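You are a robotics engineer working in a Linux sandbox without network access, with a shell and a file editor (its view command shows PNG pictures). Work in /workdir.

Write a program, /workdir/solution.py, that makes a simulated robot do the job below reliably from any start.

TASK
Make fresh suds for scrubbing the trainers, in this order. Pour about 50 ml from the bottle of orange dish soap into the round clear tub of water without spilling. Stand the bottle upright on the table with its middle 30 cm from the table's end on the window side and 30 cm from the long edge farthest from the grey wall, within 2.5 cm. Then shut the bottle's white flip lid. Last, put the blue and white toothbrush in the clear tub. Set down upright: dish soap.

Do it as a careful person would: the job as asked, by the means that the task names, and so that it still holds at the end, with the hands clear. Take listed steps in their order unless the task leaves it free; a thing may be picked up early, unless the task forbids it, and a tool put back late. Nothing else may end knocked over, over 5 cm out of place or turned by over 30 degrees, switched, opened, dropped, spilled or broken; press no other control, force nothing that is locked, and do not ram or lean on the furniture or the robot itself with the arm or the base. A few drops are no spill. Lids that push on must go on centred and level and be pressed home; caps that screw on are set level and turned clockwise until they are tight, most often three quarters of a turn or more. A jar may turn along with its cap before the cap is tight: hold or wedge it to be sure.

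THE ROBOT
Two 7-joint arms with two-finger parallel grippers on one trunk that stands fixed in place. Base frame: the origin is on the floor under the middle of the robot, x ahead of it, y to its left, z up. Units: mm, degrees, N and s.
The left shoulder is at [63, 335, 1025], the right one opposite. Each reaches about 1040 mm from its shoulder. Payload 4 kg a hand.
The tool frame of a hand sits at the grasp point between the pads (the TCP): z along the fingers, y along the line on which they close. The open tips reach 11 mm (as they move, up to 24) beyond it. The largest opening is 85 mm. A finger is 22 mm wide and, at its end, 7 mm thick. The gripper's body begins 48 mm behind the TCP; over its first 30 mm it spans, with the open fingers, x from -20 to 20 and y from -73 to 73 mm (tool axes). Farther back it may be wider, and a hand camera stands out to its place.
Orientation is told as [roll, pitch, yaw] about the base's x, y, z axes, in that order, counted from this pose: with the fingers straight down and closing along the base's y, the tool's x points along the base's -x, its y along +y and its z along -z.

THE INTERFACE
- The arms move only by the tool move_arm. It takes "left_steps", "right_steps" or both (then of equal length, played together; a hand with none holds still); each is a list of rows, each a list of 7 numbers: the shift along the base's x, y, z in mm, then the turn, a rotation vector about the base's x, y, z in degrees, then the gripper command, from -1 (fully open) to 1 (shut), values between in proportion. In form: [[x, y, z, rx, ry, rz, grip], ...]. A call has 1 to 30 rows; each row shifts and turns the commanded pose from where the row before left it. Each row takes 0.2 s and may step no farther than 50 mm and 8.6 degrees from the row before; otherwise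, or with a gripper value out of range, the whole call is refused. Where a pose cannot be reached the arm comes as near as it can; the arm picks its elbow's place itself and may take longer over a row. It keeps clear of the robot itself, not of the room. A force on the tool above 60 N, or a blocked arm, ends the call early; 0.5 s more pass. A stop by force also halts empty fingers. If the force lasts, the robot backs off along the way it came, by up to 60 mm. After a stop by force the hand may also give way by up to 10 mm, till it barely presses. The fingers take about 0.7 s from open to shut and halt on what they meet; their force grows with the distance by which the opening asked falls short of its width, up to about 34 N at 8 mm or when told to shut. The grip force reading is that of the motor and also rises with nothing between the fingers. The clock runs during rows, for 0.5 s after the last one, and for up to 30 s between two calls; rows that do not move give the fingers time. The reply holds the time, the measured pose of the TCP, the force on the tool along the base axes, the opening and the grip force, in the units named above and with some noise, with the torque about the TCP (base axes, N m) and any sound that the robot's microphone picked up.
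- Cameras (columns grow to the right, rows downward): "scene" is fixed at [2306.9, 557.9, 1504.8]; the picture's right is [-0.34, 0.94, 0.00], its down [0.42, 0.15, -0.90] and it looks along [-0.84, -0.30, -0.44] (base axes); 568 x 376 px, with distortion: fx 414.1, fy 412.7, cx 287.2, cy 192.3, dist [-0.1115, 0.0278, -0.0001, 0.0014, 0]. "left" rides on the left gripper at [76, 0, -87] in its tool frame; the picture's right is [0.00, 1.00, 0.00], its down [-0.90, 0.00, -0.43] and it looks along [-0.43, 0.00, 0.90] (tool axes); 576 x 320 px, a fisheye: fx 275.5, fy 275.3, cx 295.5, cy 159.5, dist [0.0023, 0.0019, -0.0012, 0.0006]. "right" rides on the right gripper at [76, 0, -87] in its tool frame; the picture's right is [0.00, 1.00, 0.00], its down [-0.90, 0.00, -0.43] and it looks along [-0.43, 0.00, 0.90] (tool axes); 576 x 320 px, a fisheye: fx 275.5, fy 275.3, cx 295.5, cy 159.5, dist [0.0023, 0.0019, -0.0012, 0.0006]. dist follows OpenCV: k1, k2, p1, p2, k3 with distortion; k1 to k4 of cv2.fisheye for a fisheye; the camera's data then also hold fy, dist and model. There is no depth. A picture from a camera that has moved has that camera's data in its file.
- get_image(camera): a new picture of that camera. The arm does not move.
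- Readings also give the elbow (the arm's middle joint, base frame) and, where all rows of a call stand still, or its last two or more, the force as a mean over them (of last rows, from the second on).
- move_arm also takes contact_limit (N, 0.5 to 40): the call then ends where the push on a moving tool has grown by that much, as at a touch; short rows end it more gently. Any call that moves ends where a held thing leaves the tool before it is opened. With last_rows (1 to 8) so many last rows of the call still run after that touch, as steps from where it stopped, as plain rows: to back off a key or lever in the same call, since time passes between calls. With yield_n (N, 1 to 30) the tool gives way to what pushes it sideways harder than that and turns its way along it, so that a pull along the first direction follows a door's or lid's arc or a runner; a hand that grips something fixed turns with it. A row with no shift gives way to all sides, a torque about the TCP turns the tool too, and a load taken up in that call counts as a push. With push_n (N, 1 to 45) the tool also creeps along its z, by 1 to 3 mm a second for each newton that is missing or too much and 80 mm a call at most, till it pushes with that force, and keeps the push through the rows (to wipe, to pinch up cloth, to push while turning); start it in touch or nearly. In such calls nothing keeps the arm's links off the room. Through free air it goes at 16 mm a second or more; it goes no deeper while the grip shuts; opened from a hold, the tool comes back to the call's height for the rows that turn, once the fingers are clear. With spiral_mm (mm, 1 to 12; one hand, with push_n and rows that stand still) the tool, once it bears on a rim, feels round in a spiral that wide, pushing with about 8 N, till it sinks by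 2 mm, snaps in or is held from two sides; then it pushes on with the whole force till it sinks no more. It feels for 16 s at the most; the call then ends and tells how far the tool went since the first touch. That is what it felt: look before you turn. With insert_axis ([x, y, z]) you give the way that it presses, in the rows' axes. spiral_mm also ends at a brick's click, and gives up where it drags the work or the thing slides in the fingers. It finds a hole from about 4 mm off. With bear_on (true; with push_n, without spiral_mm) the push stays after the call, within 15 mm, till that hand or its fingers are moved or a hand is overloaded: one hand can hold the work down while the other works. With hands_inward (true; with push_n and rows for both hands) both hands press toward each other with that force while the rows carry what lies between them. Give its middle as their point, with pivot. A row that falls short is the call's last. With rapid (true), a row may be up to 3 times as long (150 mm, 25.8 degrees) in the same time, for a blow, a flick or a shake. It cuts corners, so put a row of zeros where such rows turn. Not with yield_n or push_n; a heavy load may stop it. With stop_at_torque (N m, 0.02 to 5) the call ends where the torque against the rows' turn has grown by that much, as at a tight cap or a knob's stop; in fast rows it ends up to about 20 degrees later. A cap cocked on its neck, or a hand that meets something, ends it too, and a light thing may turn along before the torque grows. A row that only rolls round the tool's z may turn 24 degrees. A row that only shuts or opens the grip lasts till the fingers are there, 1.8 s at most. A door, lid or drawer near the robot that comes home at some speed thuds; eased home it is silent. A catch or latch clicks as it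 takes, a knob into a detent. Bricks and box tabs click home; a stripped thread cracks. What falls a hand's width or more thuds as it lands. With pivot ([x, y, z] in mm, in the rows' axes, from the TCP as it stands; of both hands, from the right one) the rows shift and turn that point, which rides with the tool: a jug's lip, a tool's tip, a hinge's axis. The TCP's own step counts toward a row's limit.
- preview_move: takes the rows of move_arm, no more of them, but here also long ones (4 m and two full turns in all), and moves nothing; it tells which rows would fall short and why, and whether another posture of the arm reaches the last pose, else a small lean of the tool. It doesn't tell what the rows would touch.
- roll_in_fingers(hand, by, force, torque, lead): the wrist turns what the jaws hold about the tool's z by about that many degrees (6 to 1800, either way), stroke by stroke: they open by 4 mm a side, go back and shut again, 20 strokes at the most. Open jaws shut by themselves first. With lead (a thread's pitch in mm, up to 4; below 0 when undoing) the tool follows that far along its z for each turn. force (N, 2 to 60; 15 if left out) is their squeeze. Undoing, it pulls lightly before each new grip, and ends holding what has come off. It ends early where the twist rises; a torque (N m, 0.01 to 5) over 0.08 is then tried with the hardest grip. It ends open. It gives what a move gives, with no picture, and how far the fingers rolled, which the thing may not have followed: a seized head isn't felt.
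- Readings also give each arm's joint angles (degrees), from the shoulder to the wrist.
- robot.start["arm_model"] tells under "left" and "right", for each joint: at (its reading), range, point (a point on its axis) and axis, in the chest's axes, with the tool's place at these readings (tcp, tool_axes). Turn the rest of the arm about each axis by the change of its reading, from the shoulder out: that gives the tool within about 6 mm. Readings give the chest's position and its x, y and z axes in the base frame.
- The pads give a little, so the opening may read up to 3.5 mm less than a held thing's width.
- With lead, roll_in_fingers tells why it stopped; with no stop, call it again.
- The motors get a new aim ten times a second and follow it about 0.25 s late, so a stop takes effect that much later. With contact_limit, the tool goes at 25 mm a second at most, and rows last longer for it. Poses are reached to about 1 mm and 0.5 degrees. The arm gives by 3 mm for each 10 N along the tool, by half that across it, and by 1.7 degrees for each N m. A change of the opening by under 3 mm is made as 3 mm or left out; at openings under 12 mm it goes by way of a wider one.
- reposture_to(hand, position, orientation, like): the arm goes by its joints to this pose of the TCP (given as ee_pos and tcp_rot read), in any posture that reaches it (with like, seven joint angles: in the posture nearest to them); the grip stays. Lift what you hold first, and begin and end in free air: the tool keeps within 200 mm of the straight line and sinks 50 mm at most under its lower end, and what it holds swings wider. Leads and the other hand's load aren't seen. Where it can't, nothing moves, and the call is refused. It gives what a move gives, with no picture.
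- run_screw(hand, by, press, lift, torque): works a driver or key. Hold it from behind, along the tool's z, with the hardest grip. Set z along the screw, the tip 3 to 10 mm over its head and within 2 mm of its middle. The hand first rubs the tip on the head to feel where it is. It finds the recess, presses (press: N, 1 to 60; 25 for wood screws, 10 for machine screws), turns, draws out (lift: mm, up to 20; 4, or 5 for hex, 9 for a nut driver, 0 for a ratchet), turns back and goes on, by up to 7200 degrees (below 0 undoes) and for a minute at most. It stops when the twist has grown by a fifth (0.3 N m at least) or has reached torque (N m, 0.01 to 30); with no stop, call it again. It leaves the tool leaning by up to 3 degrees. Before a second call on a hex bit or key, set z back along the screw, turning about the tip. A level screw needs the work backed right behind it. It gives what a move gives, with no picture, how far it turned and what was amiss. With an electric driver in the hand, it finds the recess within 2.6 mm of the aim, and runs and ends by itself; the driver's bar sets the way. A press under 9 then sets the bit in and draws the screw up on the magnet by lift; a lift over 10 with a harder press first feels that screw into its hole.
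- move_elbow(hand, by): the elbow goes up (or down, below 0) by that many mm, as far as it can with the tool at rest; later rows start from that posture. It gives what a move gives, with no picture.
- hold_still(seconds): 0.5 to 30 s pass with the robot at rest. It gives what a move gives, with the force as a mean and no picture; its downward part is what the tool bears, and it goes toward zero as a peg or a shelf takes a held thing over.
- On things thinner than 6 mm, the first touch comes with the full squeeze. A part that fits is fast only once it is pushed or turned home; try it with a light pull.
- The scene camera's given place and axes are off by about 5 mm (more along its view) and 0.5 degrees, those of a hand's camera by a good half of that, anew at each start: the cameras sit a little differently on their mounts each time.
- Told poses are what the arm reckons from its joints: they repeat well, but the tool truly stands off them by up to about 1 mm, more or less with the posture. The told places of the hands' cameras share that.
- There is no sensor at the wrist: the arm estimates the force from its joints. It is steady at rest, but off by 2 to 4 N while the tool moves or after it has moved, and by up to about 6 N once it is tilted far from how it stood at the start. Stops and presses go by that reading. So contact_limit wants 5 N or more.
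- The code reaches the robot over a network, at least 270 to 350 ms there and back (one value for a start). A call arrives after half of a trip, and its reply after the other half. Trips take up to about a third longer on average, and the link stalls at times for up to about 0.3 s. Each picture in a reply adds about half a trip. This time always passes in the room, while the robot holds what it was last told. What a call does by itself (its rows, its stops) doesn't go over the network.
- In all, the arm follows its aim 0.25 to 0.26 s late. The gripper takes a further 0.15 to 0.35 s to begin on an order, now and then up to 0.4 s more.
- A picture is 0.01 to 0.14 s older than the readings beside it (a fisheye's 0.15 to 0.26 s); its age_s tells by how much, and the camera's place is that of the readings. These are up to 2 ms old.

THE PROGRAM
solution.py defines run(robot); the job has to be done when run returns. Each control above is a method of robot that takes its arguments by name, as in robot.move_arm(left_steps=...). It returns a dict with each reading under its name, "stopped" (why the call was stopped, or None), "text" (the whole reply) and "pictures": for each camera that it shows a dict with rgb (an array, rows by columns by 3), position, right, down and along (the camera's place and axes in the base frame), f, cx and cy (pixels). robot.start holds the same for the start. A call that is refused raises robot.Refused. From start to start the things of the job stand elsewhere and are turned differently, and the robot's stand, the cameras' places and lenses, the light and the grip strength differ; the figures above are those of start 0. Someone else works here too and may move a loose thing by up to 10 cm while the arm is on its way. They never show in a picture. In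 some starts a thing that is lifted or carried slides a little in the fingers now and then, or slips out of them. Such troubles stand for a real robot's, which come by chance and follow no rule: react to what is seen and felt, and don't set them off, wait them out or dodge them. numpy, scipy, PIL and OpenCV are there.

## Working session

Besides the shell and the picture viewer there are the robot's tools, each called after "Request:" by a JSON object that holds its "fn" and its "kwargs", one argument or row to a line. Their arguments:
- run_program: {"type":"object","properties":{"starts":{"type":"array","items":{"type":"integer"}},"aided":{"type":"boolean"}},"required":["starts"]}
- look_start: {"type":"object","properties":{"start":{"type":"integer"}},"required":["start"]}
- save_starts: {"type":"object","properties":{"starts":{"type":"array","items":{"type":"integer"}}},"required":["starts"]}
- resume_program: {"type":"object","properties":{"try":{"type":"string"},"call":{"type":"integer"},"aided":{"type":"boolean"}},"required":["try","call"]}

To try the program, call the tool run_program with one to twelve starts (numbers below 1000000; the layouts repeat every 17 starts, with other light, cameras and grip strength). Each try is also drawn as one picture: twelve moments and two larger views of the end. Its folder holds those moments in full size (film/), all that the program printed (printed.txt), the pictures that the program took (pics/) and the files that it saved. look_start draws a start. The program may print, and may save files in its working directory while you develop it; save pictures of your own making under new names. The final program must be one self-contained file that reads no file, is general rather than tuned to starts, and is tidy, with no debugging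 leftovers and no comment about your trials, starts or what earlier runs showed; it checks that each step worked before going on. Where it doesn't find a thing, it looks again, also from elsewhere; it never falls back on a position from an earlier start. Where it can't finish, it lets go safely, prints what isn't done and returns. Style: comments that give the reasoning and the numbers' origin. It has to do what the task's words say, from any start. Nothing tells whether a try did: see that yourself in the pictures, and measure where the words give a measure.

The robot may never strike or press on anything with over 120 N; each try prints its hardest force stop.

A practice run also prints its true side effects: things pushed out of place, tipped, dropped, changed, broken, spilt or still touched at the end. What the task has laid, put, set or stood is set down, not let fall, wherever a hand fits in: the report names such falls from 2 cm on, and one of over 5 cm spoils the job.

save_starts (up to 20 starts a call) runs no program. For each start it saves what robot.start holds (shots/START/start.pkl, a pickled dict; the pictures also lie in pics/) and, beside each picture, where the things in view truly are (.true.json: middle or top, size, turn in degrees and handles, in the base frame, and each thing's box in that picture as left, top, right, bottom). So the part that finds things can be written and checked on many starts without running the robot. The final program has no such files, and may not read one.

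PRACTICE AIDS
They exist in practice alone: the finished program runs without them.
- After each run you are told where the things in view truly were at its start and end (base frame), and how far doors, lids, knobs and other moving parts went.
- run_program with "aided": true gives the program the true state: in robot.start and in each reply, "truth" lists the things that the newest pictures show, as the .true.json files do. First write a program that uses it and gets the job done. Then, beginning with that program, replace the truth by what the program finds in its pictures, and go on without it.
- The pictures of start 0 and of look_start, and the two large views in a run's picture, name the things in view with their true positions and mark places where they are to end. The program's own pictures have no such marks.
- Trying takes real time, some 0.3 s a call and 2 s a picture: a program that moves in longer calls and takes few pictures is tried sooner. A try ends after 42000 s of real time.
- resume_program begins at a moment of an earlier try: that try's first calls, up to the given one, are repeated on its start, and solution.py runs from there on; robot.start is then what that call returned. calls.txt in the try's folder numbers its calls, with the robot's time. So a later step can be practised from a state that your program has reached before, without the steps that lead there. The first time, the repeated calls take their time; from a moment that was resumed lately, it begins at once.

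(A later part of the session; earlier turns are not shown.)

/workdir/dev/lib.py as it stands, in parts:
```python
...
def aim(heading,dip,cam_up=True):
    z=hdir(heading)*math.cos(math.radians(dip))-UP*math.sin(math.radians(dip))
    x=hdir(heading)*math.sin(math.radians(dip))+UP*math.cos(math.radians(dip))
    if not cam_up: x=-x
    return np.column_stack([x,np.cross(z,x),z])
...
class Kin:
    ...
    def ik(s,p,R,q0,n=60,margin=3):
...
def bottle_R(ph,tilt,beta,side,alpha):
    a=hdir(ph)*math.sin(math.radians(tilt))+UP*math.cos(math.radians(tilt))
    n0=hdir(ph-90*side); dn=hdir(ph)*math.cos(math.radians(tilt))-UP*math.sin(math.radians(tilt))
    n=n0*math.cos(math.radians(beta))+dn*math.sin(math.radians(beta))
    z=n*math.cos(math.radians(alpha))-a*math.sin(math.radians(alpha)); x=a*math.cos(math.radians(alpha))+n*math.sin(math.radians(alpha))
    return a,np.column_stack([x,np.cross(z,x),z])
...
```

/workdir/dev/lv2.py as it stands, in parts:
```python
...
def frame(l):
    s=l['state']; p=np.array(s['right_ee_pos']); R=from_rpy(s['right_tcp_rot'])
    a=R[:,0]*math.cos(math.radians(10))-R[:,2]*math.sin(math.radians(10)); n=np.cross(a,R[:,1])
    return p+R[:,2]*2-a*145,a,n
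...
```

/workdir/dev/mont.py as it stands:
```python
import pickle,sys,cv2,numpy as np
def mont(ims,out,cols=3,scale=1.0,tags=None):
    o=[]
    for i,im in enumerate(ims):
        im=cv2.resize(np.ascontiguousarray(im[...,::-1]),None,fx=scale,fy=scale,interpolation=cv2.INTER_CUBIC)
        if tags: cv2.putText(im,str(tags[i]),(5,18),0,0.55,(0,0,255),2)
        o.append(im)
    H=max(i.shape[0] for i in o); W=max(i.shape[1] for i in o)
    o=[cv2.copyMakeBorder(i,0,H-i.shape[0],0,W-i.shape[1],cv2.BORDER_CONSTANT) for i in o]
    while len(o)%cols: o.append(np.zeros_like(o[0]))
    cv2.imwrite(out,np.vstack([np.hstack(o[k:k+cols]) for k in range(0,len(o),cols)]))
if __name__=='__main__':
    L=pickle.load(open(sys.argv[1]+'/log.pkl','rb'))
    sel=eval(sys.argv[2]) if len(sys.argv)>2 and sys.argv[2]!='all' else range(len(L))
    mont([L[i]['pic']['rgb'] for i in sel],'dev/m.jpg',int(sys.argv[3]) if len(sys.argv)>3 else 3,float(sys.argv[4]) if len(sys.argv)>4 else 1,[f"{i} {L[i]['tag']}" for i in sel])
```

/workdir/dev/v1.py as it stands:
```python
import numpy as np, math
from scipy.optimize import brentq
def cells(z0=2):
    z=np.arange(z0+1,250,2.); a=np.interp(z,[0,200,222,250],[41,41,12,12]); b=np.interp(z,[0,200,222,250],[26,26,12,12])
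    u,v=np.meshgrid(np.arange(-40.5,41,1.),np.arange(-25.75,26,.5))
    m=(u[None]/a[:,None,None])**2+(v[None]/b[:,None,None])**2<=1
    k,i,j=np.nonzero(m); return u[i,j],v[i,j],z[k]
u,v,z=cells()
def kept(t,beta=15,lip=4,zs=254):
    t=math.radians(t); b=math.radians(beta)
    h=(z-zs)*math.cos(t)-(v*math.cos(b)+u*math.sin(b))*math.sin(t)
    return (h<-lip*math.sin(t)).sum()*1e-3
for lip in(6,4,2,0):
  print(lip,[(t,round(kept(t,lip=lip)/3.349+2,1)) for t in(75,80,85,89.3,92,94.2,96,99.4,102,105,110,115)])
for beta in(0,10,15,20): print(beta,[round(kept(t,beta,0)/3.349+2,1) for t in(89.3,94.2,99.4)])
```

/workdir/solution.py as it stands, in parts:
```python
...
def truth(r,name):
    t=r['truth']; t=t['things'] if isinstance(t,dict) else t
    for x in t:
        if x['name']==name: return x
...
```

```bash
cd /workdir
cat > dev/p1_base.py <<'E'
"""Make fresh suds: pour the soap, stand the bottle, shut its lid, put the toothbrush in the tub.

The right hand does all that concerns the bottle. The left hand's camera watches
the pour, and the left hand moves the toothbrush. Every place comes from pictures
of this run; only the sizes of the things and of the robot are known beforehand.
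Units: mm, degrees, N, s and ml, in the base frame. A heading is an angle about
the vertical, counted from the base's x toward its y.
"""
import math
import time
import warnings
from collections import namedtuple

import cv2
import numpy as np
from scipy.optimize import least_squares, minimize
from scipy.spatial.transform import Rotation

# --- The task's own figures
DOSE = 50.0
FROM_EDGES = 300.0
PLACE_TOLERANCE = 25.0

# --- Sizes of the furniture and the things; heights count from a thing's foot.
TABLE = 720.0
BOTTLE_LONG, BOTTLE_SHORT = 42.0, 27.0   # half axes of its oval section
SHOULDER = 200.0                         # the wall is straight up to here
SOAP_FLOOR = 7.0                         # where the soap shows above the clear foot
ML_PER_MM = math.pi * (BOTTLE_LONG - 1) * (BOTTLE_SHORT - 1) / 1000   # wall 1 mm thick
CAP_RADIUS, CAP_FOOT = 16.5, 226.0
SPOUT = 254.0
HINGE_OUT, HINGE_UP = 18.5, 248.0        # the lid's hinge lies on the oval's long axis
LID_TOP = 257.0                          # when shut
TUB_RIM, TUB_FLOOR, TUB_HEIGHT = 68.0, 50.0, 57.0   # two radii and the height
BRUSH_LENGTH, BRUSH_BLUE, BRUSH_RADIUS = 184.0, 115.0, 7.0
SPRAYER_RADIUS, SPRAYER_BODY, SPRAYER_TOP = 34.0, 160.0, 235.0
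CLUTTER = 95.0                           # pots, tubs and tray near the robot are lower

# --- The robot
SHOULDERS = {"left": np.array([60.0, 330.0, 1025.0]), "right": np.array([60.0, -330.0, 1025.0])}
WRIST = 310.0                            # from the TCP back to the wrist's middle
REACH = 712.0                            # shoulder to wrist; the straight arm spans 734
EYE = np.array([76.0, 0.0, -87.0])       # a hand's camera, in the tool frame
EYE_SLANT = 25.5                         # it looks this far toward the fingers
OPENING = 85.0
OPEN, SHUT = -1.0, 1.0
ROW_TIME = 0.2
UP = np.array([0.0, 0.0, 1.0])
FINGERS_DOWN = np.diag([-1.0, 1.0, -1.0])   # the tool's axes at roll = pitch = yaw = 0

# The hand as balls (x, y, z, radius in the tool frame): body, wrist, linkage,
# fingers, camera, camera bracket and the box on the side opposite the camera.
HAND_BALLS = np.array(
    [(0, 0, z, 39) for z in range(-115, -250, -30)] + [(0, 0, -275, 52), (0, 0, -310, 55)]
    + [(0, y, -70, 27) for y in (-45, 0, 45)] + [(0, y, -30, 20) for y in (-42, 42)]
    + [(0, y, 0, 15) for y in (-32, 32)] + [(81, 0, -101, 21)]
    + [(56, y, -158, 19) for y in (-32, 0, 32)] + [(-45, 0, -102, 24)], float)

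Pose = namedtuple("Pose", "at axes")     # the TCP, and the tool's x, y, z as columns


class Trouble(Exception):
    """A step did not go as it should; the text says what was seen or felt."""


# ------------------------------------------------------------------ geometry

def sin(angle):
    return np.sin(np.radians(angle))


def cos(angle):
    return np.cos(np.radians(angle))


def wrap(angle, period=360.0):
    return (angle + period / 2) % period - period / 2


def unit(vector):
    return np.asarray(vector, float) / np.linalg.norm(vector)


def toward(heading):
    return np.array([cos(heading), sin(heading), 0.0])


def heading_of(vector):
    return math.degrees(math.atan2(vector[1], vector[0]))


def above(place, height=0.0):
    """The point that high over the table at a place."""
    return np.array([place[0], place[1], TABLE + height])


def apart(one, other):
    return math.hypot(one[0] - other[0], one[1] - other[1])


def rotation(axis, angle):
    return Rotation.from_rotvec(unit(axis) * angle, degrees=True).as_matrix()


def turn_between(first, second):
    return Rotation.from_matrix(second @ first.T).as_rotvec(degrees=True)


def tool_axes(x, z):
    return np.column_stack([x, np.cross(z, x), z])


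def pointing(heading, dip):
    """Fingers along a heading and that far below level, the camera on top."""
    ahead = toward(heading)
    return tool_axes(ahead * sin(dip) + UP * cos(dip), ahead * cos(dip) - UP * sin(dip))


def looking(eye, target, top=UP):
    """The pose that puts the hand's camera at eye, with top at the picture's top."""
    along = unit(np.subtract(target, eye))
    top = unit(top - along * (along @ top))
    axes = tool_axes(top * cos(EYE_SLANT) - along * sin(EYE_SLANT),
                     along * cos(EYE_SLANT) + top * sin(EYE_SLANT))
    return Pose(np.asarray(eye, float) - axes @ EYE, axes)


def shifted(pose, by):
    return Pose(pose.at + by, pose.axes)


def backed(pose, distance):
    return shifted(pose, -distance * pose.axes[:, 2])


def between(first, second, share):
    turn = Rotation.from_rotvec(share * turn_between(first.axes, second.axes), degrees=True)
    return Pose(first.at + share * (second.at - first.at), turn.as_matrix() @ first.axes)


def stretch(side, pose):
    """How far the wrist is from the shoulder."""
    return np.linalg.norm(backed(pose, WRIST).at - SHOULDERS[side])


def hand_balls(side, pose):
    """The hand and the near half of the forearm, which leads toward the shoulder."""
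    wrist = backed(pose, WRIST).at
    back = unit(SHOULDERS[side] - wrist)
    forearm = [[*(wrist + back * step), 50 + step / 5] for step in (60, 120, 180)]
    return np.vstack([np.c_[pose.at + HAND_BALLS[:, :3] @ pose.axes.T, HAND_BALLS[:, 3]], forearm])


def clearance(balls, posts):
    """The least gap between balls and upright posts (x, y, radius, height)."""
    if not len(posts):
        return math.inf
    posts = np.asarray(posts)
    beside = np.linalg.norm(balls[:, None, :2] - posts[:, :2], axis=2) - posts[:, 2]
    over = balls[:, 2:3] - TABLE - posts[:, 3]
    gaps = np.where((beside > 0) & (over > 0), np.hypot(beside, over), np.maximum(beside, over))
    return float((gaps - balls[:, 3:]).min())


# ------------------------------------------------------------------ the arms

class Arm:
    """One arm, told in poses instead of rows. Both arms share the newest readings."""

    def __init__(self, robot, side, readings):
        self.robot, self.side, self.readings = robot, side, readings
        self.jaws = OPEN if self.read("width") > OPENING - 5 else SHUT

    def read(self, name):
        return self.readings[f"{self.side}_{name}"]

    @property
    def pose(self):
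        turned = Rotation.from_euler("xyz", self.read("tcp_rot"), degrees=True).as_matrix()
        return Pose(np.array(self.read("ee_pos")), turned @ FINGERS_DOWN)

    def call(self, control, **arguments):
        try:
            reply = getattr(self.robot, control)(**arguments)
        except self.robot.Refused as refusal:
            raise Trouble(f"the {self.side} arm refused {control}: {refusal}") from None
        self.readings.update(reply)
        return reply

    def play(self, rows, **options):
        """Play rows, 30 to a call. Returns why they were stopped, or None."""
        rows = [[*map(float, row), self.jaws] for row in rows]
        for first in range(0, len(rows), 30):
            steps = {f"{self.side}_steps": rows[first:first + 30]}
            stopped = self.call("move_arm", **steps, **options)["stopped"]
            if stopped:
                return stopped
        return None

    def rows_through(self, poses, speed, spin):
        """Straight legs that begin and end gently, so that soap doesn't slosh."""
        rows, last = [], self.pose
        for pose in poses:
            leg = np.r_[pose.at - last.at, turn_between(last.axes, pose.axes)]
            seconds = max(np.linalg.norm(leg[:3]) / speed, np.linalg.norm(leg[3:]) / spin)
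            count = math.ceil(seconds / ROW_TIME) + (2 if seconds > 3 * ROW_TIME else 0)
            shares = np.array([min(k + 1, count - k, 3) for k in range(max(count, 1))], float)
            shares = np.maximum(shares, 1) if count > 5 else np.ones(len(shares))
            rows += [leg * share for share in shares / shares.sum()]
            last = pose
        return rows

    def move(self, *poses, speed=200.0, spin=38.0):
        """Go through poses in free air, and check that the hand got there."""
        stopped = self.play(self.rows_through(poses, speed, spin))
        miss = np.linalg.norm(self.pose.at - poses[-1].at)
        askew = np.linalg.norm(turn_between(self.pose.axes, poses[-1].axes))
        if stopped or miss > 6 or askew > 3:
            raise Trouble(f"the {self.side} hand ended {miss:.0f} mm and {askew:.0f} degrees "
                          f"off its aim ({stopped or 'not stopped'})")

    def feel(self, shift, force, step=3.0):
        """Creep along a shift until it takes that force. Returns whether it did."""
        count = math.ceil(np.linalg.norm(shift) / step)
        return bool(self.play([np.r_[shift / count, 0, 0, 0]] * count, contact_limit=force))

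    def grip(self, jaws):
        """Work the fingers and return their opening."""
        self.jaws = jaws
        self.play([np.zeros(6)])
        return self.read("width")

    def camera_forward(self):
        """Roll the hanging hand until its last joint is at mid-range.

        That puts the camera on the side away from the shoulder and leaves the
        joint half a turn of play either way.
        """
        model = self.robot.start["arm_model"][self.side]
        sense = np.sign(np.dot(model["axis"][6], model["tool_axes"][2]))
        roll = -sense * self.read("joint angles")[6]
        count = math.ceil(abs(roll) / 20) or 1   # pure rolls may turn 24 degrees a row
        self.play([np.r_[0, 0, 0, self.pose.axes[:, 2] * roll / count]] * count)

    def reposture(self, pose, like):
        with warnings.catch_warnings():          # any of the equal Euler triples will do
            warnings.simplefilter("ignore")
            angles = Rotation.from_matrix(pose.axes @ FINGERS_DOWN).as_euler("xyz", degrees=True)
        self.call("reposture_to", hand=self.side, position=pose.at.tolist(),
                  orientation=angles.tolist(), like=like)
        self.move(pose)

    def wait(self, seconds):
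        self.call("hold_still", seconds=seconds)

    def look(self):
        return View(self.call("get_image", camera=self.side)["pictures"][self.side])


E
cat > dev/tail_spy.py <<'E'


# ---- DEV ONLY
import pickle as _pk
def say(*a):
    with open('dbg.txt','a') as f: print(*a,file=f)
TAG=['']
class Spy:
    def __init__(s,robot):
        s.r=robot; s.start=robot.start; s.Refused=robot.Refused; s.log=[]; s.t0=time.time(); s.last=robot.start; s.truth={}; s.n=0
        s.note(robot.start)
        for c,p in robot.start['pictures'].items(): s.log.append(dict(tag='start',cam=c,pic=p,truth=robot.start.get('truth'),state=s.state()))
    def state(s): return {k:v for k,v in s.last.items() if k not in('pictures','text','arm_model','truth')}
    def note(s,r):
        t=r.get('truth') or []
        for x in (t['things'] if isinstance(t,dict) else t): s.truth[x['name']]=x
    def __getattr__(s,name):
        def f(**k):
            import inspect
            who='/'.join(x.function for x in reversed(inspect.stack(0)[2:7]) if x.function not in('run','<module>','call','play','<lambda>','_run'))
            try: r=getattr(s.r,name)(**k)
            except s.Refused as e: say('REFUSED',name,e); raise
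            s.n+=1; s.note(r)
            if 'left_ee_pos' in r: s.last=r
            if name=='get_image':
                s.log.append(dict(tag=TAG[0] or who,cam=k['camera'],pic=r['pictures'][k['camera']],truth=r.get('truth'),state=s.state())); TAG[0]=''
                say(f"#{s.n} [{time.time()-s.t0:.0f}] PIC {len(s.log)-1} {k['camera']} {s.log[-1]['tag']}")
            else:
                h='left' if 'left_steps' in k or k.get('hand')=='left' else 'right'
                extra=[l for l in r['text'].splitlines() if any(w in l.lower() for w in('sound','click','thud','short','hear'))]
                say(f"#{s.n} [{time.time()-s.t0:.0f}] t={r.get('time')} {who} {name if name!='move_arm' else len(k[h+'_steps'])} {h} p={r.get(h+'_ee_pos')} F={r.get(h+'_force')} {r.get(h+'_mean force') or ''} w={r.get(h+'_width')} q={np.round(r.get(h+'_joint angles',[])).astype(int).tolist()} el={np.round(r.get(h+'_elbow',[])).astype(int).tolist()} {r['stopped'] or ''} {extra or ''}")
            return r
        return f
    def save(s): _pk.dump(s.log,open('log.pkl','wb'))
_run=run
def run(robot):
    global SPY
    SPY=Spy(robot)
    try: _run(SPY)
    except Exception:
        import traceback; say(traceback.format_exc()); print(traceback.format_exc()[-600:])
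    finally: SPY.save()
E
cat > dev/c1.py <<'E'
class View:
    def __init__(s,p): s.p=p
GRIP_HEIGHT=145.; GRIP_DIP=10.
def grip_pose(at,heading):
    R=pointing(heading,GRIP_DIP); return Pose(above(at,GRIP_HEIGHT)-3*R[:,2],R)
def pour_axes(ph,tilt,beta):
    a=toward(ph)*sin(tilt)+UP*cos(tilt); dn=toward(ph)*cos(tilt)-UP*sin(tilt); n=toward(ph-90)*cos(beta)+dn*sin(beta)
    return a,tool_axes(a*cos(GRIP_DIP)+n*sin(GRIP_DIP),n*cos(GRIP_DIP)-a*sin(GRIP_DIP))
def tru(n): return SPY.truth[n]
def run(robot):
    rd=dict(robot.start); L=Arm(robot,'left',rd); R=Arm(robot,'right',rd)
    def pic(a,t): TAG[0]=t; a.look()
    tub=above(tru('clear water tub')['centre']); off=tub-above((703,249)); spr=above(tru('clear water sprayer')['centre'])
    posts=[(*(spr[:2]+d),r,h) for d,r,h in(((1,-8),34,160),((7,-36),14,235),((0,0),18,235),((-7,37),14,235))]
    R.camera_forward(); R.move(looking((680,-180,1270),(680,-180,0),toward(0))); pic(R,'surveyR')
    R.move(looking((600,-60,1270),(640,-60,720),toward(0))); pic(R,'surveyR2')
    R.move(looking((680,-250,1270),(680,-250,0),toward(0))); pic(R,'surveyR3')
    L.camera_forward(); SL=looking((560,280,1230),(590,280,720),toward(0)); L.move(SL); pic(L,'surveyL')
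    L.move(looking((560,420,1230),(590,380,720),toward(0))); pic(L,'surveyL2')
    R.reposture(Pose(np.array([700.,-200,1130]),pointing(30,10)),[0,50,0,100,0,-60,0])
    for attempt in range(3):
        t=tru('dish soap bottle'); b=above(t['centre']); want=(t['yaw']+180+60)%180-60
        def best(want):
            for h in np.arange(want,-1,-2.):
                g=grip_pose(b,h)
                if max(stretch('right',g),stretch('right',backed(g,85)))<=REACH: return h
        h=best(want); say('bottle',b,want,h)
        hl=min(h,60); R.move(looking(b-200*toward(hl)+UP*400,b+UP*110)); pic(R,'bottlelook')
        t=tru('dish soap bottle')
        if apart(t['centre'],b)>3: say('MOVED'); continue
        g=grip_pose(b,h); R.move(shifted(backed(g,85),UP*15)); pic(R,'pre')
        if apart(tru('dish soap bottle')['centre'],b)>3: say('MOVED'); continue
        R.move(backed(g,45),speed=80); pic(R,'half'); R.move(g,speed=60); pic(R,'at')
        R.grip(SHUT); pic(R,'shut')
        if abs(want-h)<=8: break
        g2=grip_pose(b,h-(want-h)-12); R.move(shifted(g,UP*6),shifted(g2,UP*6),spin=25); R.feel(-UP*14,6); R.grip(OPEN); R.move(backed(R.pose,85)); pic(R,'turned')
    R.move(shifted(R.pose,UP*20),speed=60); pic(R,'lifted')
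    hi=shifted(grip_pose(b,min(h,55)),UP*285); R.move(shifted(R.pose,UP*80),hi)
    st=tub-110*toward(140)
    hs=next(h for h in range(50,0,-2) if stretch('right',shifted(grip_pose(st,h),UP*235))<=REACH)
    S=shifted(grip_pose(st,hs),UP*235)
    eye=tub+240*toward(140)+UP*305; v=toward(-44)*cos(18)-UP*sin(18)
    L.move(looking(eye,eye+v,np.cross(v,UP))); pic(L,'watch0')
    R.move(shifted(S,UP*50),S); pic(L,'level'); pic(R,'held')
    for k in range(3): R.wait(0.5)
    goal=above((792,-200))+off; G=grip_pose(goal,45)
    R.move(shifted(S,UP*50),shifted(G,UP*285),shifted(G,UP*35)); R.feel(-UP*50,6); R.grip(OPEN); R.move(shifted(backed(R.pose,100),UP*15)); pic(R,'set')
    R.jaws=SHUT
    LK=looking(goal-170*toward(45)+UP*400,goal+UP*130); R.move(LK); pic(R,'lidopen')
    t=tru('dish soap bottle'); b=above(t['centre']); hd=(t['yaw']+180+60)%180-60; f=toward(hd); A=pointing(hd,20); say('set',b-goal,hd,t['tilt'])
    def tip(u,v): return Pose(b+f*(u-HINGE_OUT)+UP*(HINGE_UP+v)-24*A[:,2]+11*A[:,0],A)
    R.move(tip(-35,28)); pic(R,'lid0'); R.move(tip(28,24),speed=30); pic(R,'lid1'); say(tru('dish soap flip lid'))
    for F in(8,12,15):
        R.feel(-UP*22,F,step=1.5); say(rd['text']); pic(R,f'press{F}'); say(tru('dish soap flip lid'))
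        if 'click' in rd['text'].lower() or abs(tru('dish soap flip lid')['now'])<1: break
    R.move(shifted(R.pose,UP*25),speed=30); R.move(LK); pic(R,'lidshut'); say(tru('dish soap flip lid'),tru('dish soap bottle'))
    R.move(looking(goal-200*toward(45)+UP*290,goal+UP*220)); pic(R,'lidshut2')
    R.move(shifted(R.pose,UP*130))
    # empty-handed rehearsal of the pour
    def pp(ph,beta,z,tilt):
        a,X=pour_axes(ph,tilt,beta); return Pose(tub+UP*z-5*toward(ph)-a*(SPOUT-GRIP_HEIGHT),X)
    for z in(190,210,230,250,270):
        c=[(min(clearance(hand_balls('right',pp(ph,be,z,t)),posts) for t in(85,100)),ph,be) for ph in range(120,171,5) for be in(10,15,20) if max(stretch('right',pp(ph,be,z,t)) for t in(85,100))<=REACH]
        c=max(c)
        if c[0]>=35: break
    say('pour plan',z,c)
    R.move(shifted(S,UP*50),S); R.move(pp(c[1],c[2],z,85)); pic(L,'pourpose'); R.move(pp(c[1],c[2],z,100)); R.move(S); R.move(shifted(G,UP*285))
    # brush
    L.move(SL); pic(L,'surveyL')
    t=tru('blue toothbrush'); c=above(t['centre'])
    L.move(looking(c+UP*330+[-30,0,0],c,toward(0))); pic(L,'brush330')
    L.move(looking(above(tub,330)+[-120,30,0],above(tub,40),toward(0))); pic(L,'tub330')
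E
cat dev/p1_base.py dev/c1.py dev/tail_spy.py > solution.py; python3 -c "import solution"
```

```text
(no output)
```

Request:
{"fn": "run_program", "kwargs": {
  "starts": [3],
  "aided": true
}}

```text
start 3: the program ran to its end; ended at 59 s after 30 calls; force stops 0; side effects: dish soap is still touched; picture: runs/008_start3/film.png
truly, at the start (base frame, mm): dish soap bottle middle [633.0, 23.0, 843.0], turned -72.0 degrees; clear water tub middle [803.0, 299.0, 748.0], turned 180.0 degrees; dish soap flip lid middle [640.0, 2.0, 987.0], turned to 88.0 degrees (shut 0.0, open 150.0); blue toothbrush middle [656.0, 460.0, 728.0], turned 41.0 degrees; water sprayer trigger middle [669.0, 198.0, 908.0], turned to -0.0 degrees (shut 0.0, open 24.0); red brush pot middle [632.0, -118.0, 763.0], turned 180.0 degrees; clear water sprayer middle [676.0, 158.0, 837.0], turned -80.0 degrees
truly, at the end (base frame, mm): dish soap bottle middle [875.0, 222.0, 848.0], turned -134.0 degrees; clear water tub middle [802.0, 299.0, 748.0], turned 180.0 degrees; shoe washing table top [1097.0, 35.0, 720.0], turned 180.0 degrees; dish soap flip lid middle [892.0, 217.0, 992.0], turned to 88.0 degrees (shut 0.0, open 150.0); blue toothbrush middle [656.0, 460.0, 728.0], turned 41.0 degrees; yellow soap tub middle [851.0, 114.0, 764.0], turned -163.0 degrees; long shoe brush middle [946.0, 369.0, 762.0], turned -94.0 degrees; clear water sprayer middle [676.0, 158.0, 837.0], turned -80.0 degrees; water sprayer trigger middle [669.0, 198.0, 908.0], turned to -0.0 degrees (shut 0.0, open 24.0); white right trainer middle [1111.0, 300.0, 778.0], turned 50.0 degrees; beige shoelace middle [704.0, 389.0, 723.0]; beige shoelace middle [699.0, 394.0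, 722.0]; green wash tray middle [1150.0, 261.0, 743.0], turned 180.0 degrees; white right trainer tongue middle [1183.0, 386.0, 782.0], turned to 150.0 degrees (shut 0.0, open 150.0); green brush pot middle [732.0, -100.0, 763.0], turned 180.0 degrees; white left trainer tongue middle [1270.0, 104.0, 869.0], turned to 45.8 degrees (shut 0.0, open 150.0)
truly, parts that move: dish soap flip lid turns from 0 (shut) to 150 (open) degrees: 88 at the start, 88 to 88 on the way, 88 at the end; water sprayer trigger turns from 0 (shut) to 24 (open) degrees: -0 at the start, -0 to -0 on the way, -0 at the end; white right trainer tongue turns from 0 (shut) to 150 (open) degrees: 150 at the start, 150 to 150 on the way, 150 at the end; white left trainer tongue turns from 0 (shut) to 150 (open) degrees: 45.8 at the start, 45.8 to 45.8 on the way, 45.8 at the end
ck (most recent call last):
  File "solution.py", line 370, in run
    try: _run(SPY)
         ~~~~^^^^^
  File "solution.py", line 303, in run
    R.move(shifted(S,UP*50),S); pic(L,'level'); pic(R,'held')
    ~~~~~~^^^^^^^^^^^^^^^^^^^^
  File "solution.py", line 219, in move
    raise Trouble(f"the {self.side} hand ended {miss:.0f} mm and {askew:.0f} degrees "
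                  f"off its aim ({stopped or 'not stopped'})")
<run_path>.Trouble: the right hand ended 178 mm and 11 degrees off its aim (stopped in row 13 (right hand): the arm was blocked; the commanded pose is now the measured one)
```

```bash
cd /workdir; cut -c1-230 runs/008_start3/dbg.txt | head -40; python3 dev/mont.py runs/008_start3 "range(3,15)" 3 1
```

```text
#1 [3] t=3.0 camera_forward 8 right p=[453.2, -72.7, 1116.1] F=[0.7, 1.2, -1.7]  w=85.1 q=[62, 26, 51, 68, -20, 95, 22] el=[155, -167, 1401]  
#2 [5] t=5.7 move 9 right p=[648.9, -179.4, 1159.0] F=[1.2, 1.0, -0.5]  w=85.1 q=[50, 30, 62, 63, -28, 74, 3] el=[205, -169, 1386]  
#3 [7] PIC 3 right surveyR
#4 [9] t=8.2 move 6 right p=[577.2, -60.6, 1156.7] F=[0.4, 1.9, 2.4]  w=85.1 q=[75, 29, 69, 71, -20, 68, -13] el=[122, -132, 1391]  
#5 [9] PIC 4 right surveyR2
#6 [11] t=11.2 move 8 right p=[648.7, -249.9, 1157.8] F=[0.6, 2.1, 0.5]  w=85.1 q=[44, 27, 61, 68, -28, 72, 11] el=[206, -200, 1397]  
#7 [12] PIC 5 right surveyR3
#8 [15] t=15.3 camera_forward 8 left p=[319.5, 196.6, 1221.9] F=[0.6, -1.1, 0.2]  w=85.1 q=[48, -2, 21, 76, 0, 106, 1] el=[55, 344, 1445]  
#9 [17] t=18.1 move 9 left p=[535.8, 281.2, 1116.6] F=[-2.5, -3.3, 1.9]  w=85.1 q=[36, 2, 28, 98, 3, 51, -9] el=[80, 323, 1445]  
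#10 [19] PIC 6 left surveyL
#11 [20] t=20.6 move 6 left p=[535.2, 410.9, 1117.6] F=[0.3, -2.5, 1.1]  w=85.1 q=[18, 4, 39, 97, -20, 55, 27] el=[94, 326, 1444]  
#12 [21] PIC 7 left surveyL2
#13 [27] t=27.7 _run_code/reposture reposture_to right p=[699.7, -200.0, 1130.0] F=[1.2, 3.0, 3.1]  w=85.1 q=[-30, 27, -36, 113, 42, -35, -14] el=[220, -431, 1401]  
#14 [29] t=28.7 reposture/move 1 right p=[699.8, -200.0, 1130.1] F=[1.1, 3.1, 3.2]  w=85.1 q=[-30, 27, -36, 113, 42, -35, -14] el=[221, -431, 1400]  
bottle [633.  23. 720.] 108.0 108.0
#15 [31] t=31.1 move 8 right p=[552.1, -117.9, 1009.8] F=[3.0, 4.4, 3.0]  w=85.1 q=[-37, 31, -46, 118, 99, -29, -47] el=[228, -465, 1386]  
#16 [32] PIC 8 right bottlelook
#17 [34] t=34.4 move 9 right p=[660.1, -59.4, 895.8] F=[0.4, 2.7, 0.6]  w=85.1 q=[-10, 84, -33, 36, 138, -93, -66] el=[471, -407, 1074]  
#18 [36] PIC 9 right pre
#19 [38] t=36.4 move 3 right p=[647.0, -21.5, 873.3] F=[0.1, 3.3, 1.0]  w=85.1 q=[-8, 84, -34, 41, 139, -87, -62] el=[473, -396, 1070]  
#20 [39] PIC 10 right half
#21 [41] t=39.0 move 6 right p=[634.0, 20.3, 865.9] F=[0.4, 2.4, 1.8]  w=85.1 q=[-5, 84, -34, 45, 137, -82, -61] el=[475, -376, 1074]  
#22 [42] PIC 11 right at
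#23 [46] t=41.8 grip 1 right p=[634.0, 20.0, 865.7] F=[-0.6, 2.4, 1.8] [-0.24, 2.52, 1.79] w=54.1 q=[-5, 84, -34, 44, 137, -82, -60] el=[476, -376, 1072]  
#24 [47] PIC 12 right shut
#25 [49] t=43.6 move 2 right p=[634.3, 19.6, 885.8] F=[0.0, 3.1, -4.2]  w=54.1 q=[-6, 82, -36, 46, 138, -82, -62] el=[473, -380, 1085]  
#26 [51] PIC 13 right lifted
#27 [57] t=47.6 move 11 right p=[631.5, 20.9, 1150.1] F=[1.3, 3.5, -1.6]  w=54.1 q=[-22, 35, -54, 105, 55, -25, -18] el=[278, -425, 1372]  
#28 [68] t=53.9 move 21 left p=[717.8, 402.7, 990.3] F=[-0.7, -1.2, -0.8]  w=85.1 q=[-52, 79, -70, 51, -6, 74, 176] el=[306, 660, 1112]  
#29 [70] PIC 14 left watch0
#30 [77] t=58.4 move 13 right p=[881.9, 226.7, 923.0] F=[2.7, 4.0, -2.0]  w=54.1 q=[18, 86, -68, 28, 55, 13, 10] el=[462, -208, 1056] stopped in row 13 (right hand): the arm was blocked; the commanded pose is now the measured one 
Traceback (most recent call last):
  File "solution.py", line 370, in run
    try: _run(SPY)
         ~~~~^^^^^
  File "solution.py", line 303, in run
    R.move(shifted(S,UP*50),S); pic(L,'level'); pic(R,'held')
    ~~~~~~^^^^^^^^^^^^^^^^^^^^
  File "solution.py", line 219, in move
    raise Trouble(f"the {self.side} hand ended {miss:.0f} mm and {askew:.0f} degrees "
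```

View /workdir/dev/m.jpg

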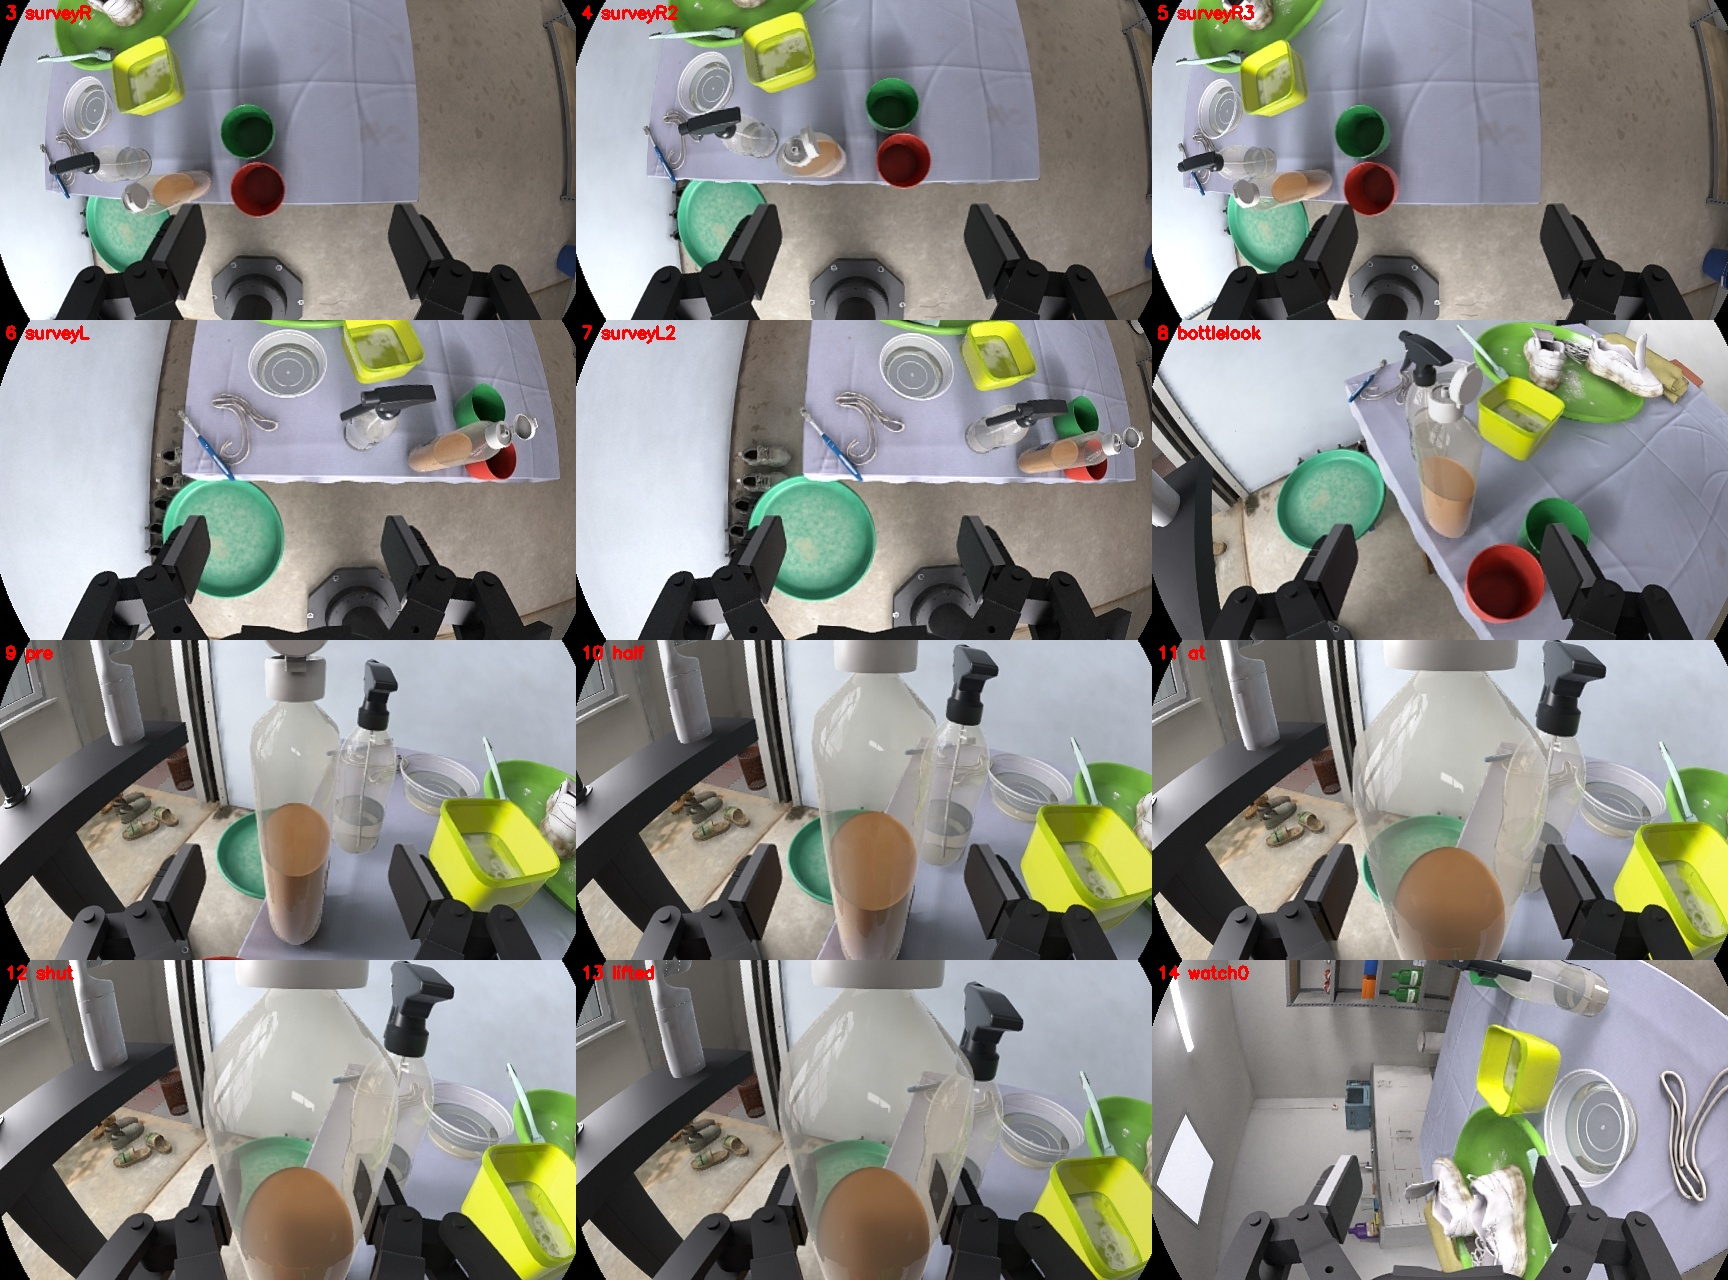

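View /workdir/runs/008_start3/film.png

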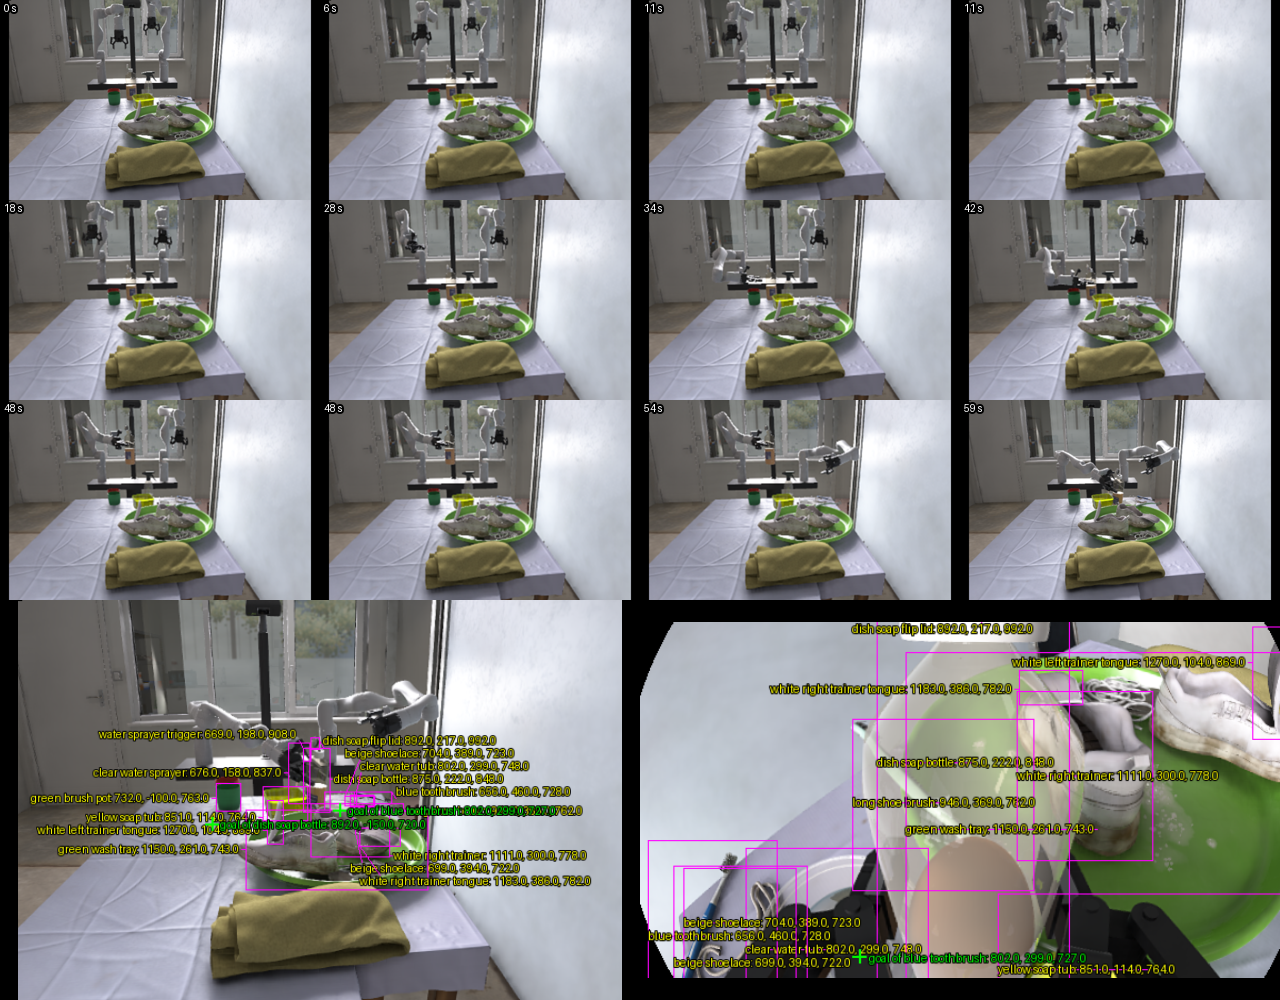

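```bash
cd /workdir; tail -5 runs/008_start3/calls.txt | cut -c1-600; ls runs/008_start3 runs/008_start3/film; python3 - <<'E'
s=open('dev/c1.py').read()
s=s[:s.index('def run(robot):')]+'''
def run(robot):
    rd=dict(robot.start); L=Arm(robot,'left',rd); R=Arm(robot,'right',rd); R.jaws=SHUT
    tub=above((803,299)); st=tub-110*toward(140)
    hs=next(h for h in range(50,0,-2) if stretch('right',shifted(grip_pose(st,h),UP*235))<=REACH)
    S=shifted(grip_pose(st,hs),UP*235); say(hs,S,stretch('right',S),stretch('right',shifted(S,UP*50)))
    rows=R.rows_through([shifted(S,UP*50),S],200,38); say(np.round(rows,1))
    r=robot.r.preview_move(right_steps=[[*map(float,x),1.] for x in rows]); say({k:v for k,v in r.items() if k not in('truth','pictures')})
    for x in rows: R.play([x])
'''
open('dev/c2.py','w').write(s)
E
cat dev/p1_base.py dev/c2.py dev/tail_spy.py > solution.py
```

```text
26 43.9 s get_image
27 47.6 s move_arm
28 53.9 s move_arm
29 54.2 s get_image
30 58.4 s move_arm
runs/008_start3:
calls.txt
dbg.txt
film
film.png
log.pkl
pics
printed.txt
solution.py

runs/008_start3/film:
00_0s.png
01_6s.png
02_11s.png
03_11s.png
04_18s.png
05_28s.png
06_34s.png
07_42s.png
08_48s.png
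09_48s.png
10_54s.png
11_59s.png
```

Request:
{"fn": "resume_program", "kwargs": {
  "try": "008_start3",
  "call": 29,
  "aided": true
}}

```text
start 3: the program ran to its end; ended at 70 s after 14 calls; force stops 0; side effects: dish soap is still touched; picture: runs/009_start3/film.png
truly, at the start (base frame, mm): dish soap bottle middle [633.0, 23.0, 843.0], turned -72.0 degrees; clear water tub middle [803.0, 299.0, 748.0], turned 180.0 degrees; dish soap flip lid middle [640.0, 2.0, 987.0], turned to 88.0 degrees (shut 0.0, open 150.0); blue toothbrush middle [656.0, 460.0, 728.0], turned 41.0 degrees; water sprayer trigger middle [669.0, 198.0, 908.0], turned to -0.0 degrees (shut 0.0, open 24.0); red brush pot middle [632.0, -118.0, 763.0], turned 180.0 degrees; clear water sprayer middle [676.0, 158.0, 837.0], turned -80.0 degrees
truly, at the end (base frame, mm): dish soap bottle middle [886.0, 225.0, 847.0], turned -133.0 degrees; clear water tub middle [803.0, 299.0, 748.0], turned 180.0 degrees; shoe washing table top [1097.0, 35.0, 720.0], turned 180.0 degrees; dish soap flip lid middle [917.0, 229.0, 989.0], turned to 88.1 degrees (shut 0.0, open 150.0); blue toothbrush middle [656.0, 460.0, 728.0], turned 41.0 degrees; long shoe brush middle [946.0, 369.0, 762.0], turned -94.0 degrees; yellow soap tub middle [851.0, 111.0, 764.0], turned -163.0 degrees; clear water sprayer middle [676.0, 158.0, 837.0], turned -80.0 degrees; water sprayer trigger middle [669.0, 198.0, 908.0], turned to -0.0 degrees (shut 0.0, open 24.0); white right trainer middle [1111.0, 300.0, 778.0], turned 50.0 degrees; beige shoelace middle [704.0, 389.0, 723.0]; beige shoelace middle [699.0, 394.0, 722.0]; green wash tray middle [1150.0, 261.0, 743.0], turned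 180.0 degrees; white right trainer tongue middle [1183.0, 386.0, 782.0], turned to 150.0 degrees (shut 0.0, open 150.0); green brush pot middle [732.0, -100.0, 763.0], turned 180.0 degrees; white left trainer tongue middle [1270.0, 104.0, 869.0], turned to 45.8 degrees (shut 0.0, open 150.0)
truly, parts that move: dish soap flip lid turns from 0 (shut) to 150 (open) degrees: 88 at the start, 88 to 88.2 on the way, 88.1 at the end; water sprayer trigger turns from 0 (shut) to 24 (open) degrees: -0 at the start, -0 to -0 on the way, -0 at the end; white right trainer tongue turns from 0 (shut) to 150 (open) degrees: 150 at the start, 150 to 150 on the way, 150 at the end; white left trainer tongue turns from 0 (shut) to 150 (open) degrees: 45.8 at the start, 45.8 to 45.8 on the way, 45.8 at the end
```

```bash
cd /workdir; cut -c1-900 runs/009_start3/dbg.txt | head -60
```

```text
46 Pose(at=array([ 885.2125739 ,  226.1681287 , 1100.52094453]), axes=array([[ 1.20626160e-01,  7.19339800e-01,  6.84104949e-01],
       [ 1.24912045e-01, -6.94658370e-01,  7.08411412e-01],
       [ 9.84807753e-01,  1.38777878e-17, -1.73648178e-01]])) 711.2985648723572 722.0670580704052
[[  9.4   7.6   0.   -0.   -0.   -0.3]
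 [ 18.8  15.2   0.   -0.   -0.   -0.7]
 [ 28.1  22.8   0.   -0.   -0.   -1. ]
 [ 28.1  22.8   0.   -0.   -0.   -1. ]
 [ 28.1  22.8   0.   -0.   -0.   -1. ]
 [ 28.1  22.8   0.   -0.   -0.   -1. ]
 [ 28.1  22.8   0.   -0.   -0.   -1. ]
 [ 28.1  22.8   0.   -0.   -0.   -1. ]
 [ 28.1  22.8   0.   -0.   -0.   -1. ]
 [ 18.8  15.2   0.   -0.   -0.   -0.7]
 [  9.4   7.6   0.   -0.   -0.   -0.3]
 [  0.    0.  -25.    0.    0.    0. ]
 [  0.    0.  -25.    0.    0.    0. ]]
{'stopped': None, 'text': 'every row is in reach', 'every row is in reach': ''}
#1 [3] t=55.8 _run_code 1 right p=[641.2, 28.8, 1150.2] F=[1.9, 3.3, -2.6]  w=54.1 q=[-19, 36, -52, 104, 54, -24, -18] el=[285, -418, 1369]  
#2 [5] t=56.9 _run_code 1 right p=[660.0, 43.7, 1150.1] F=[1.2, 3.1, -1.6]  w=54.1 q=[-16, 37, -51, 100, 52, -22, -17] el=[300, -406, 1362]  
#3 [7] t=57.9 _run_code 1 right p=[687.7, 66.5, 1150.3] F=[1.5, 3.4, -0.5]  w=54.1 q=[-11, 40, -49, 94, 51, -19, -16] el=[321, -387, 1350]  
#4 [9] t=59.1 _run_code 1 right p=[715.4, 88.8, 1149.8] F=[1.7, 4.3, -1.8]  w=54.1 q=[-6, 43, -46, 87, 49, -16, -15] el=[340, -366, 1337]  
#5 [11] t=60.1 _run_code 1 right p=[744.6, 112.1, 1150.0] F=[1.0, 4.0, -1.6]  w=54.1 q=[-2, 46, -45, 80, 49, -13, -15] el=[360, -345, 1319]  
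#6 [14] t=61.3 _run_code 1 right p=[771.7, 135.2, 1149.5] F=[1.0, 4.2, -1.7]  w=54.1 q=[2, 50, -45, 72, 50, -8, -14] el=[379, -324, 1299]  
#7 [16] t=62.3 _run_code 1 right p=[800.8, 157.2, 1150.1] F=[1.6, 1.5, -1.8]  w=54.1 q=[6, 54, -47, 63, 52, -4, -14] el=[399, -304, 1273]  
#8 [18] t=63.4 _run_code 1 right p=[829.1, 179.6, 1150.8] F=[3.0, 2.5, -2.0]  w=54.1 q=[9, 60, -53, 53, 56, 3, -11] el=[421, -284, 1236]  
#9 [21] t=64.6 _run_code 1 right p=[856.2, 203.2, 1150.2] F=[2.0, 3.1, -2.2]  w=54.1 q=[13, 67, -63, 40, 57, 12, -2] el=[439, -254, 1191]  
#10 [23] t=65.6 _run_code 1 right p=[877.6, 218.5, 1139.8] F=[1.0, 1.9, -1.4]  w=54.1 q=[18, 72, -69, 28, 56, 17, 8] el=[444, -219, 1158]  
#11 [26] t=67.2 _run_code 1 right p=[885.7, 225.5, 903.5] F=[0.4, 4.5, -0.2]  w=54.1 q=[21, 88, -71, 21, 52, 20, 15] el=[456, -189, 1045] stopped in row 1 (right hand): the arm was blocked; the commanded pose is now the measured one 
#12 [30] t=68.8 _run_code 1 right p=[883.7, 223.2, 866.2] F=[0.1, 3.3, 14.9]  w=54.1 q=[21, 91, -70, 20, 48, 18, 18] el=[457, -189, 1026]  
#13 [33] t=70.3 _run_code 1 right p=[888.2, 226.3, 863.9] F=[2.0, 3.0, -0.7]  w=54.1 q=[21, 92, -72, 19, 46, 16, 22] el=[455, -186, 1016] stopped in row 1 (right hand): the arm was blocked; the commanded pose is now the measured one 
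```

```bash
cd /workdir
cat > dev/k1.py <<'E'
import sys; sys.path.insert(0,'dev')
from lib import *
st=pickle.load(open('shots/0/start.pkl','rb')); K=Kin(st,'left'); KR=Kin(st,'right')
rng=np.random.default_rng(0)
def sols(K,p,R):
    out=[]
    for i in range(25):
        q,ok=K.ik(np.array(p,float),R,[rng.uniform(-40,40),40,rng.uniform(-30,30),100,rng.uniform(-150,150),rng.uniform(-100,100),rng.uniform(-100,100)])
        if ok and q[1]>0 and abs(q[2])<60: out.append(q.round().astype(int).tolist())
    return out[:6]
print('L handover',sols(K,(480,0,1090),aim(-85,10)))
print('L ready',sols(K,(600,200,1130),aim(-30,10)))
print('L station',sols(K,(777,378,1090),aim(-30,10)))
print('L pour',sols(K,(777,378,890),bottle_R(-120,95,10,-1,10)[1]))
print('R handover',sols(KR,(480,0,1140),aim(95,10)))
E
python3 dev/k1.py
```

```text
L handover [[-1, 29, -7, 113, 90, -74, -38], [-8, 30, -16, 113, 92, -69, -38], [-10, 31, -19, 113, -87, 68, 142], [12, 29, 12, 114, -93, 82, 142], [27, 31, 33, 115, -97, 93, 141], [-17, 32, -29, 113, 95, -62, -39]]
L ready [[-1, 12, 4, 131, 46, -52, -27], [-18, 13, -15, 131, -136, 49, 158], [35, 15, 48, 132, 51, -62, -37], [14, 12, 22, 132, -132, 56, 150], [3, 12, 10, 131, 47, -53, -28], [-36, 16, -38, 130, 41, -44, -15]]
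L station [[-1, 42, 37, 95, -118, 76, 125], [-19, 38, 7, 94, 70, -60, -47], [-2, 42, 35, 95, -118, 75, 126], [-9, 40, 24, 94, -114, 69, 129], [0, 43, 39, 95, -119, 77, 125], [-39, 41, -25, 93, 79, -44, -41]]
L pour [[5, 65, 37, 105, 31, -86, 61], [-39, 65, -31, 103, 44, -51, 107], [-1, 62, 27, 105, 35, -81, 68], [-13, 60, 10, 104, 39, -73, 80], [-17, 59, 3, 104, 41, -70, 84], [-7, 60, 18, 104, 37, -77, 74]]
R handover [[-13, 31, -24, 100, 106, -74, -53], [-6, 30, -13, 100, 102, -79, -52], [5, 29, 3, 100, 98, -86, -51], [-15, 32, -27, 100, -73, 73, 126], [12, 29, 12, 101, 96, -90, -50], [-22, 35, -39, 99, 112, -66, -56]]
```

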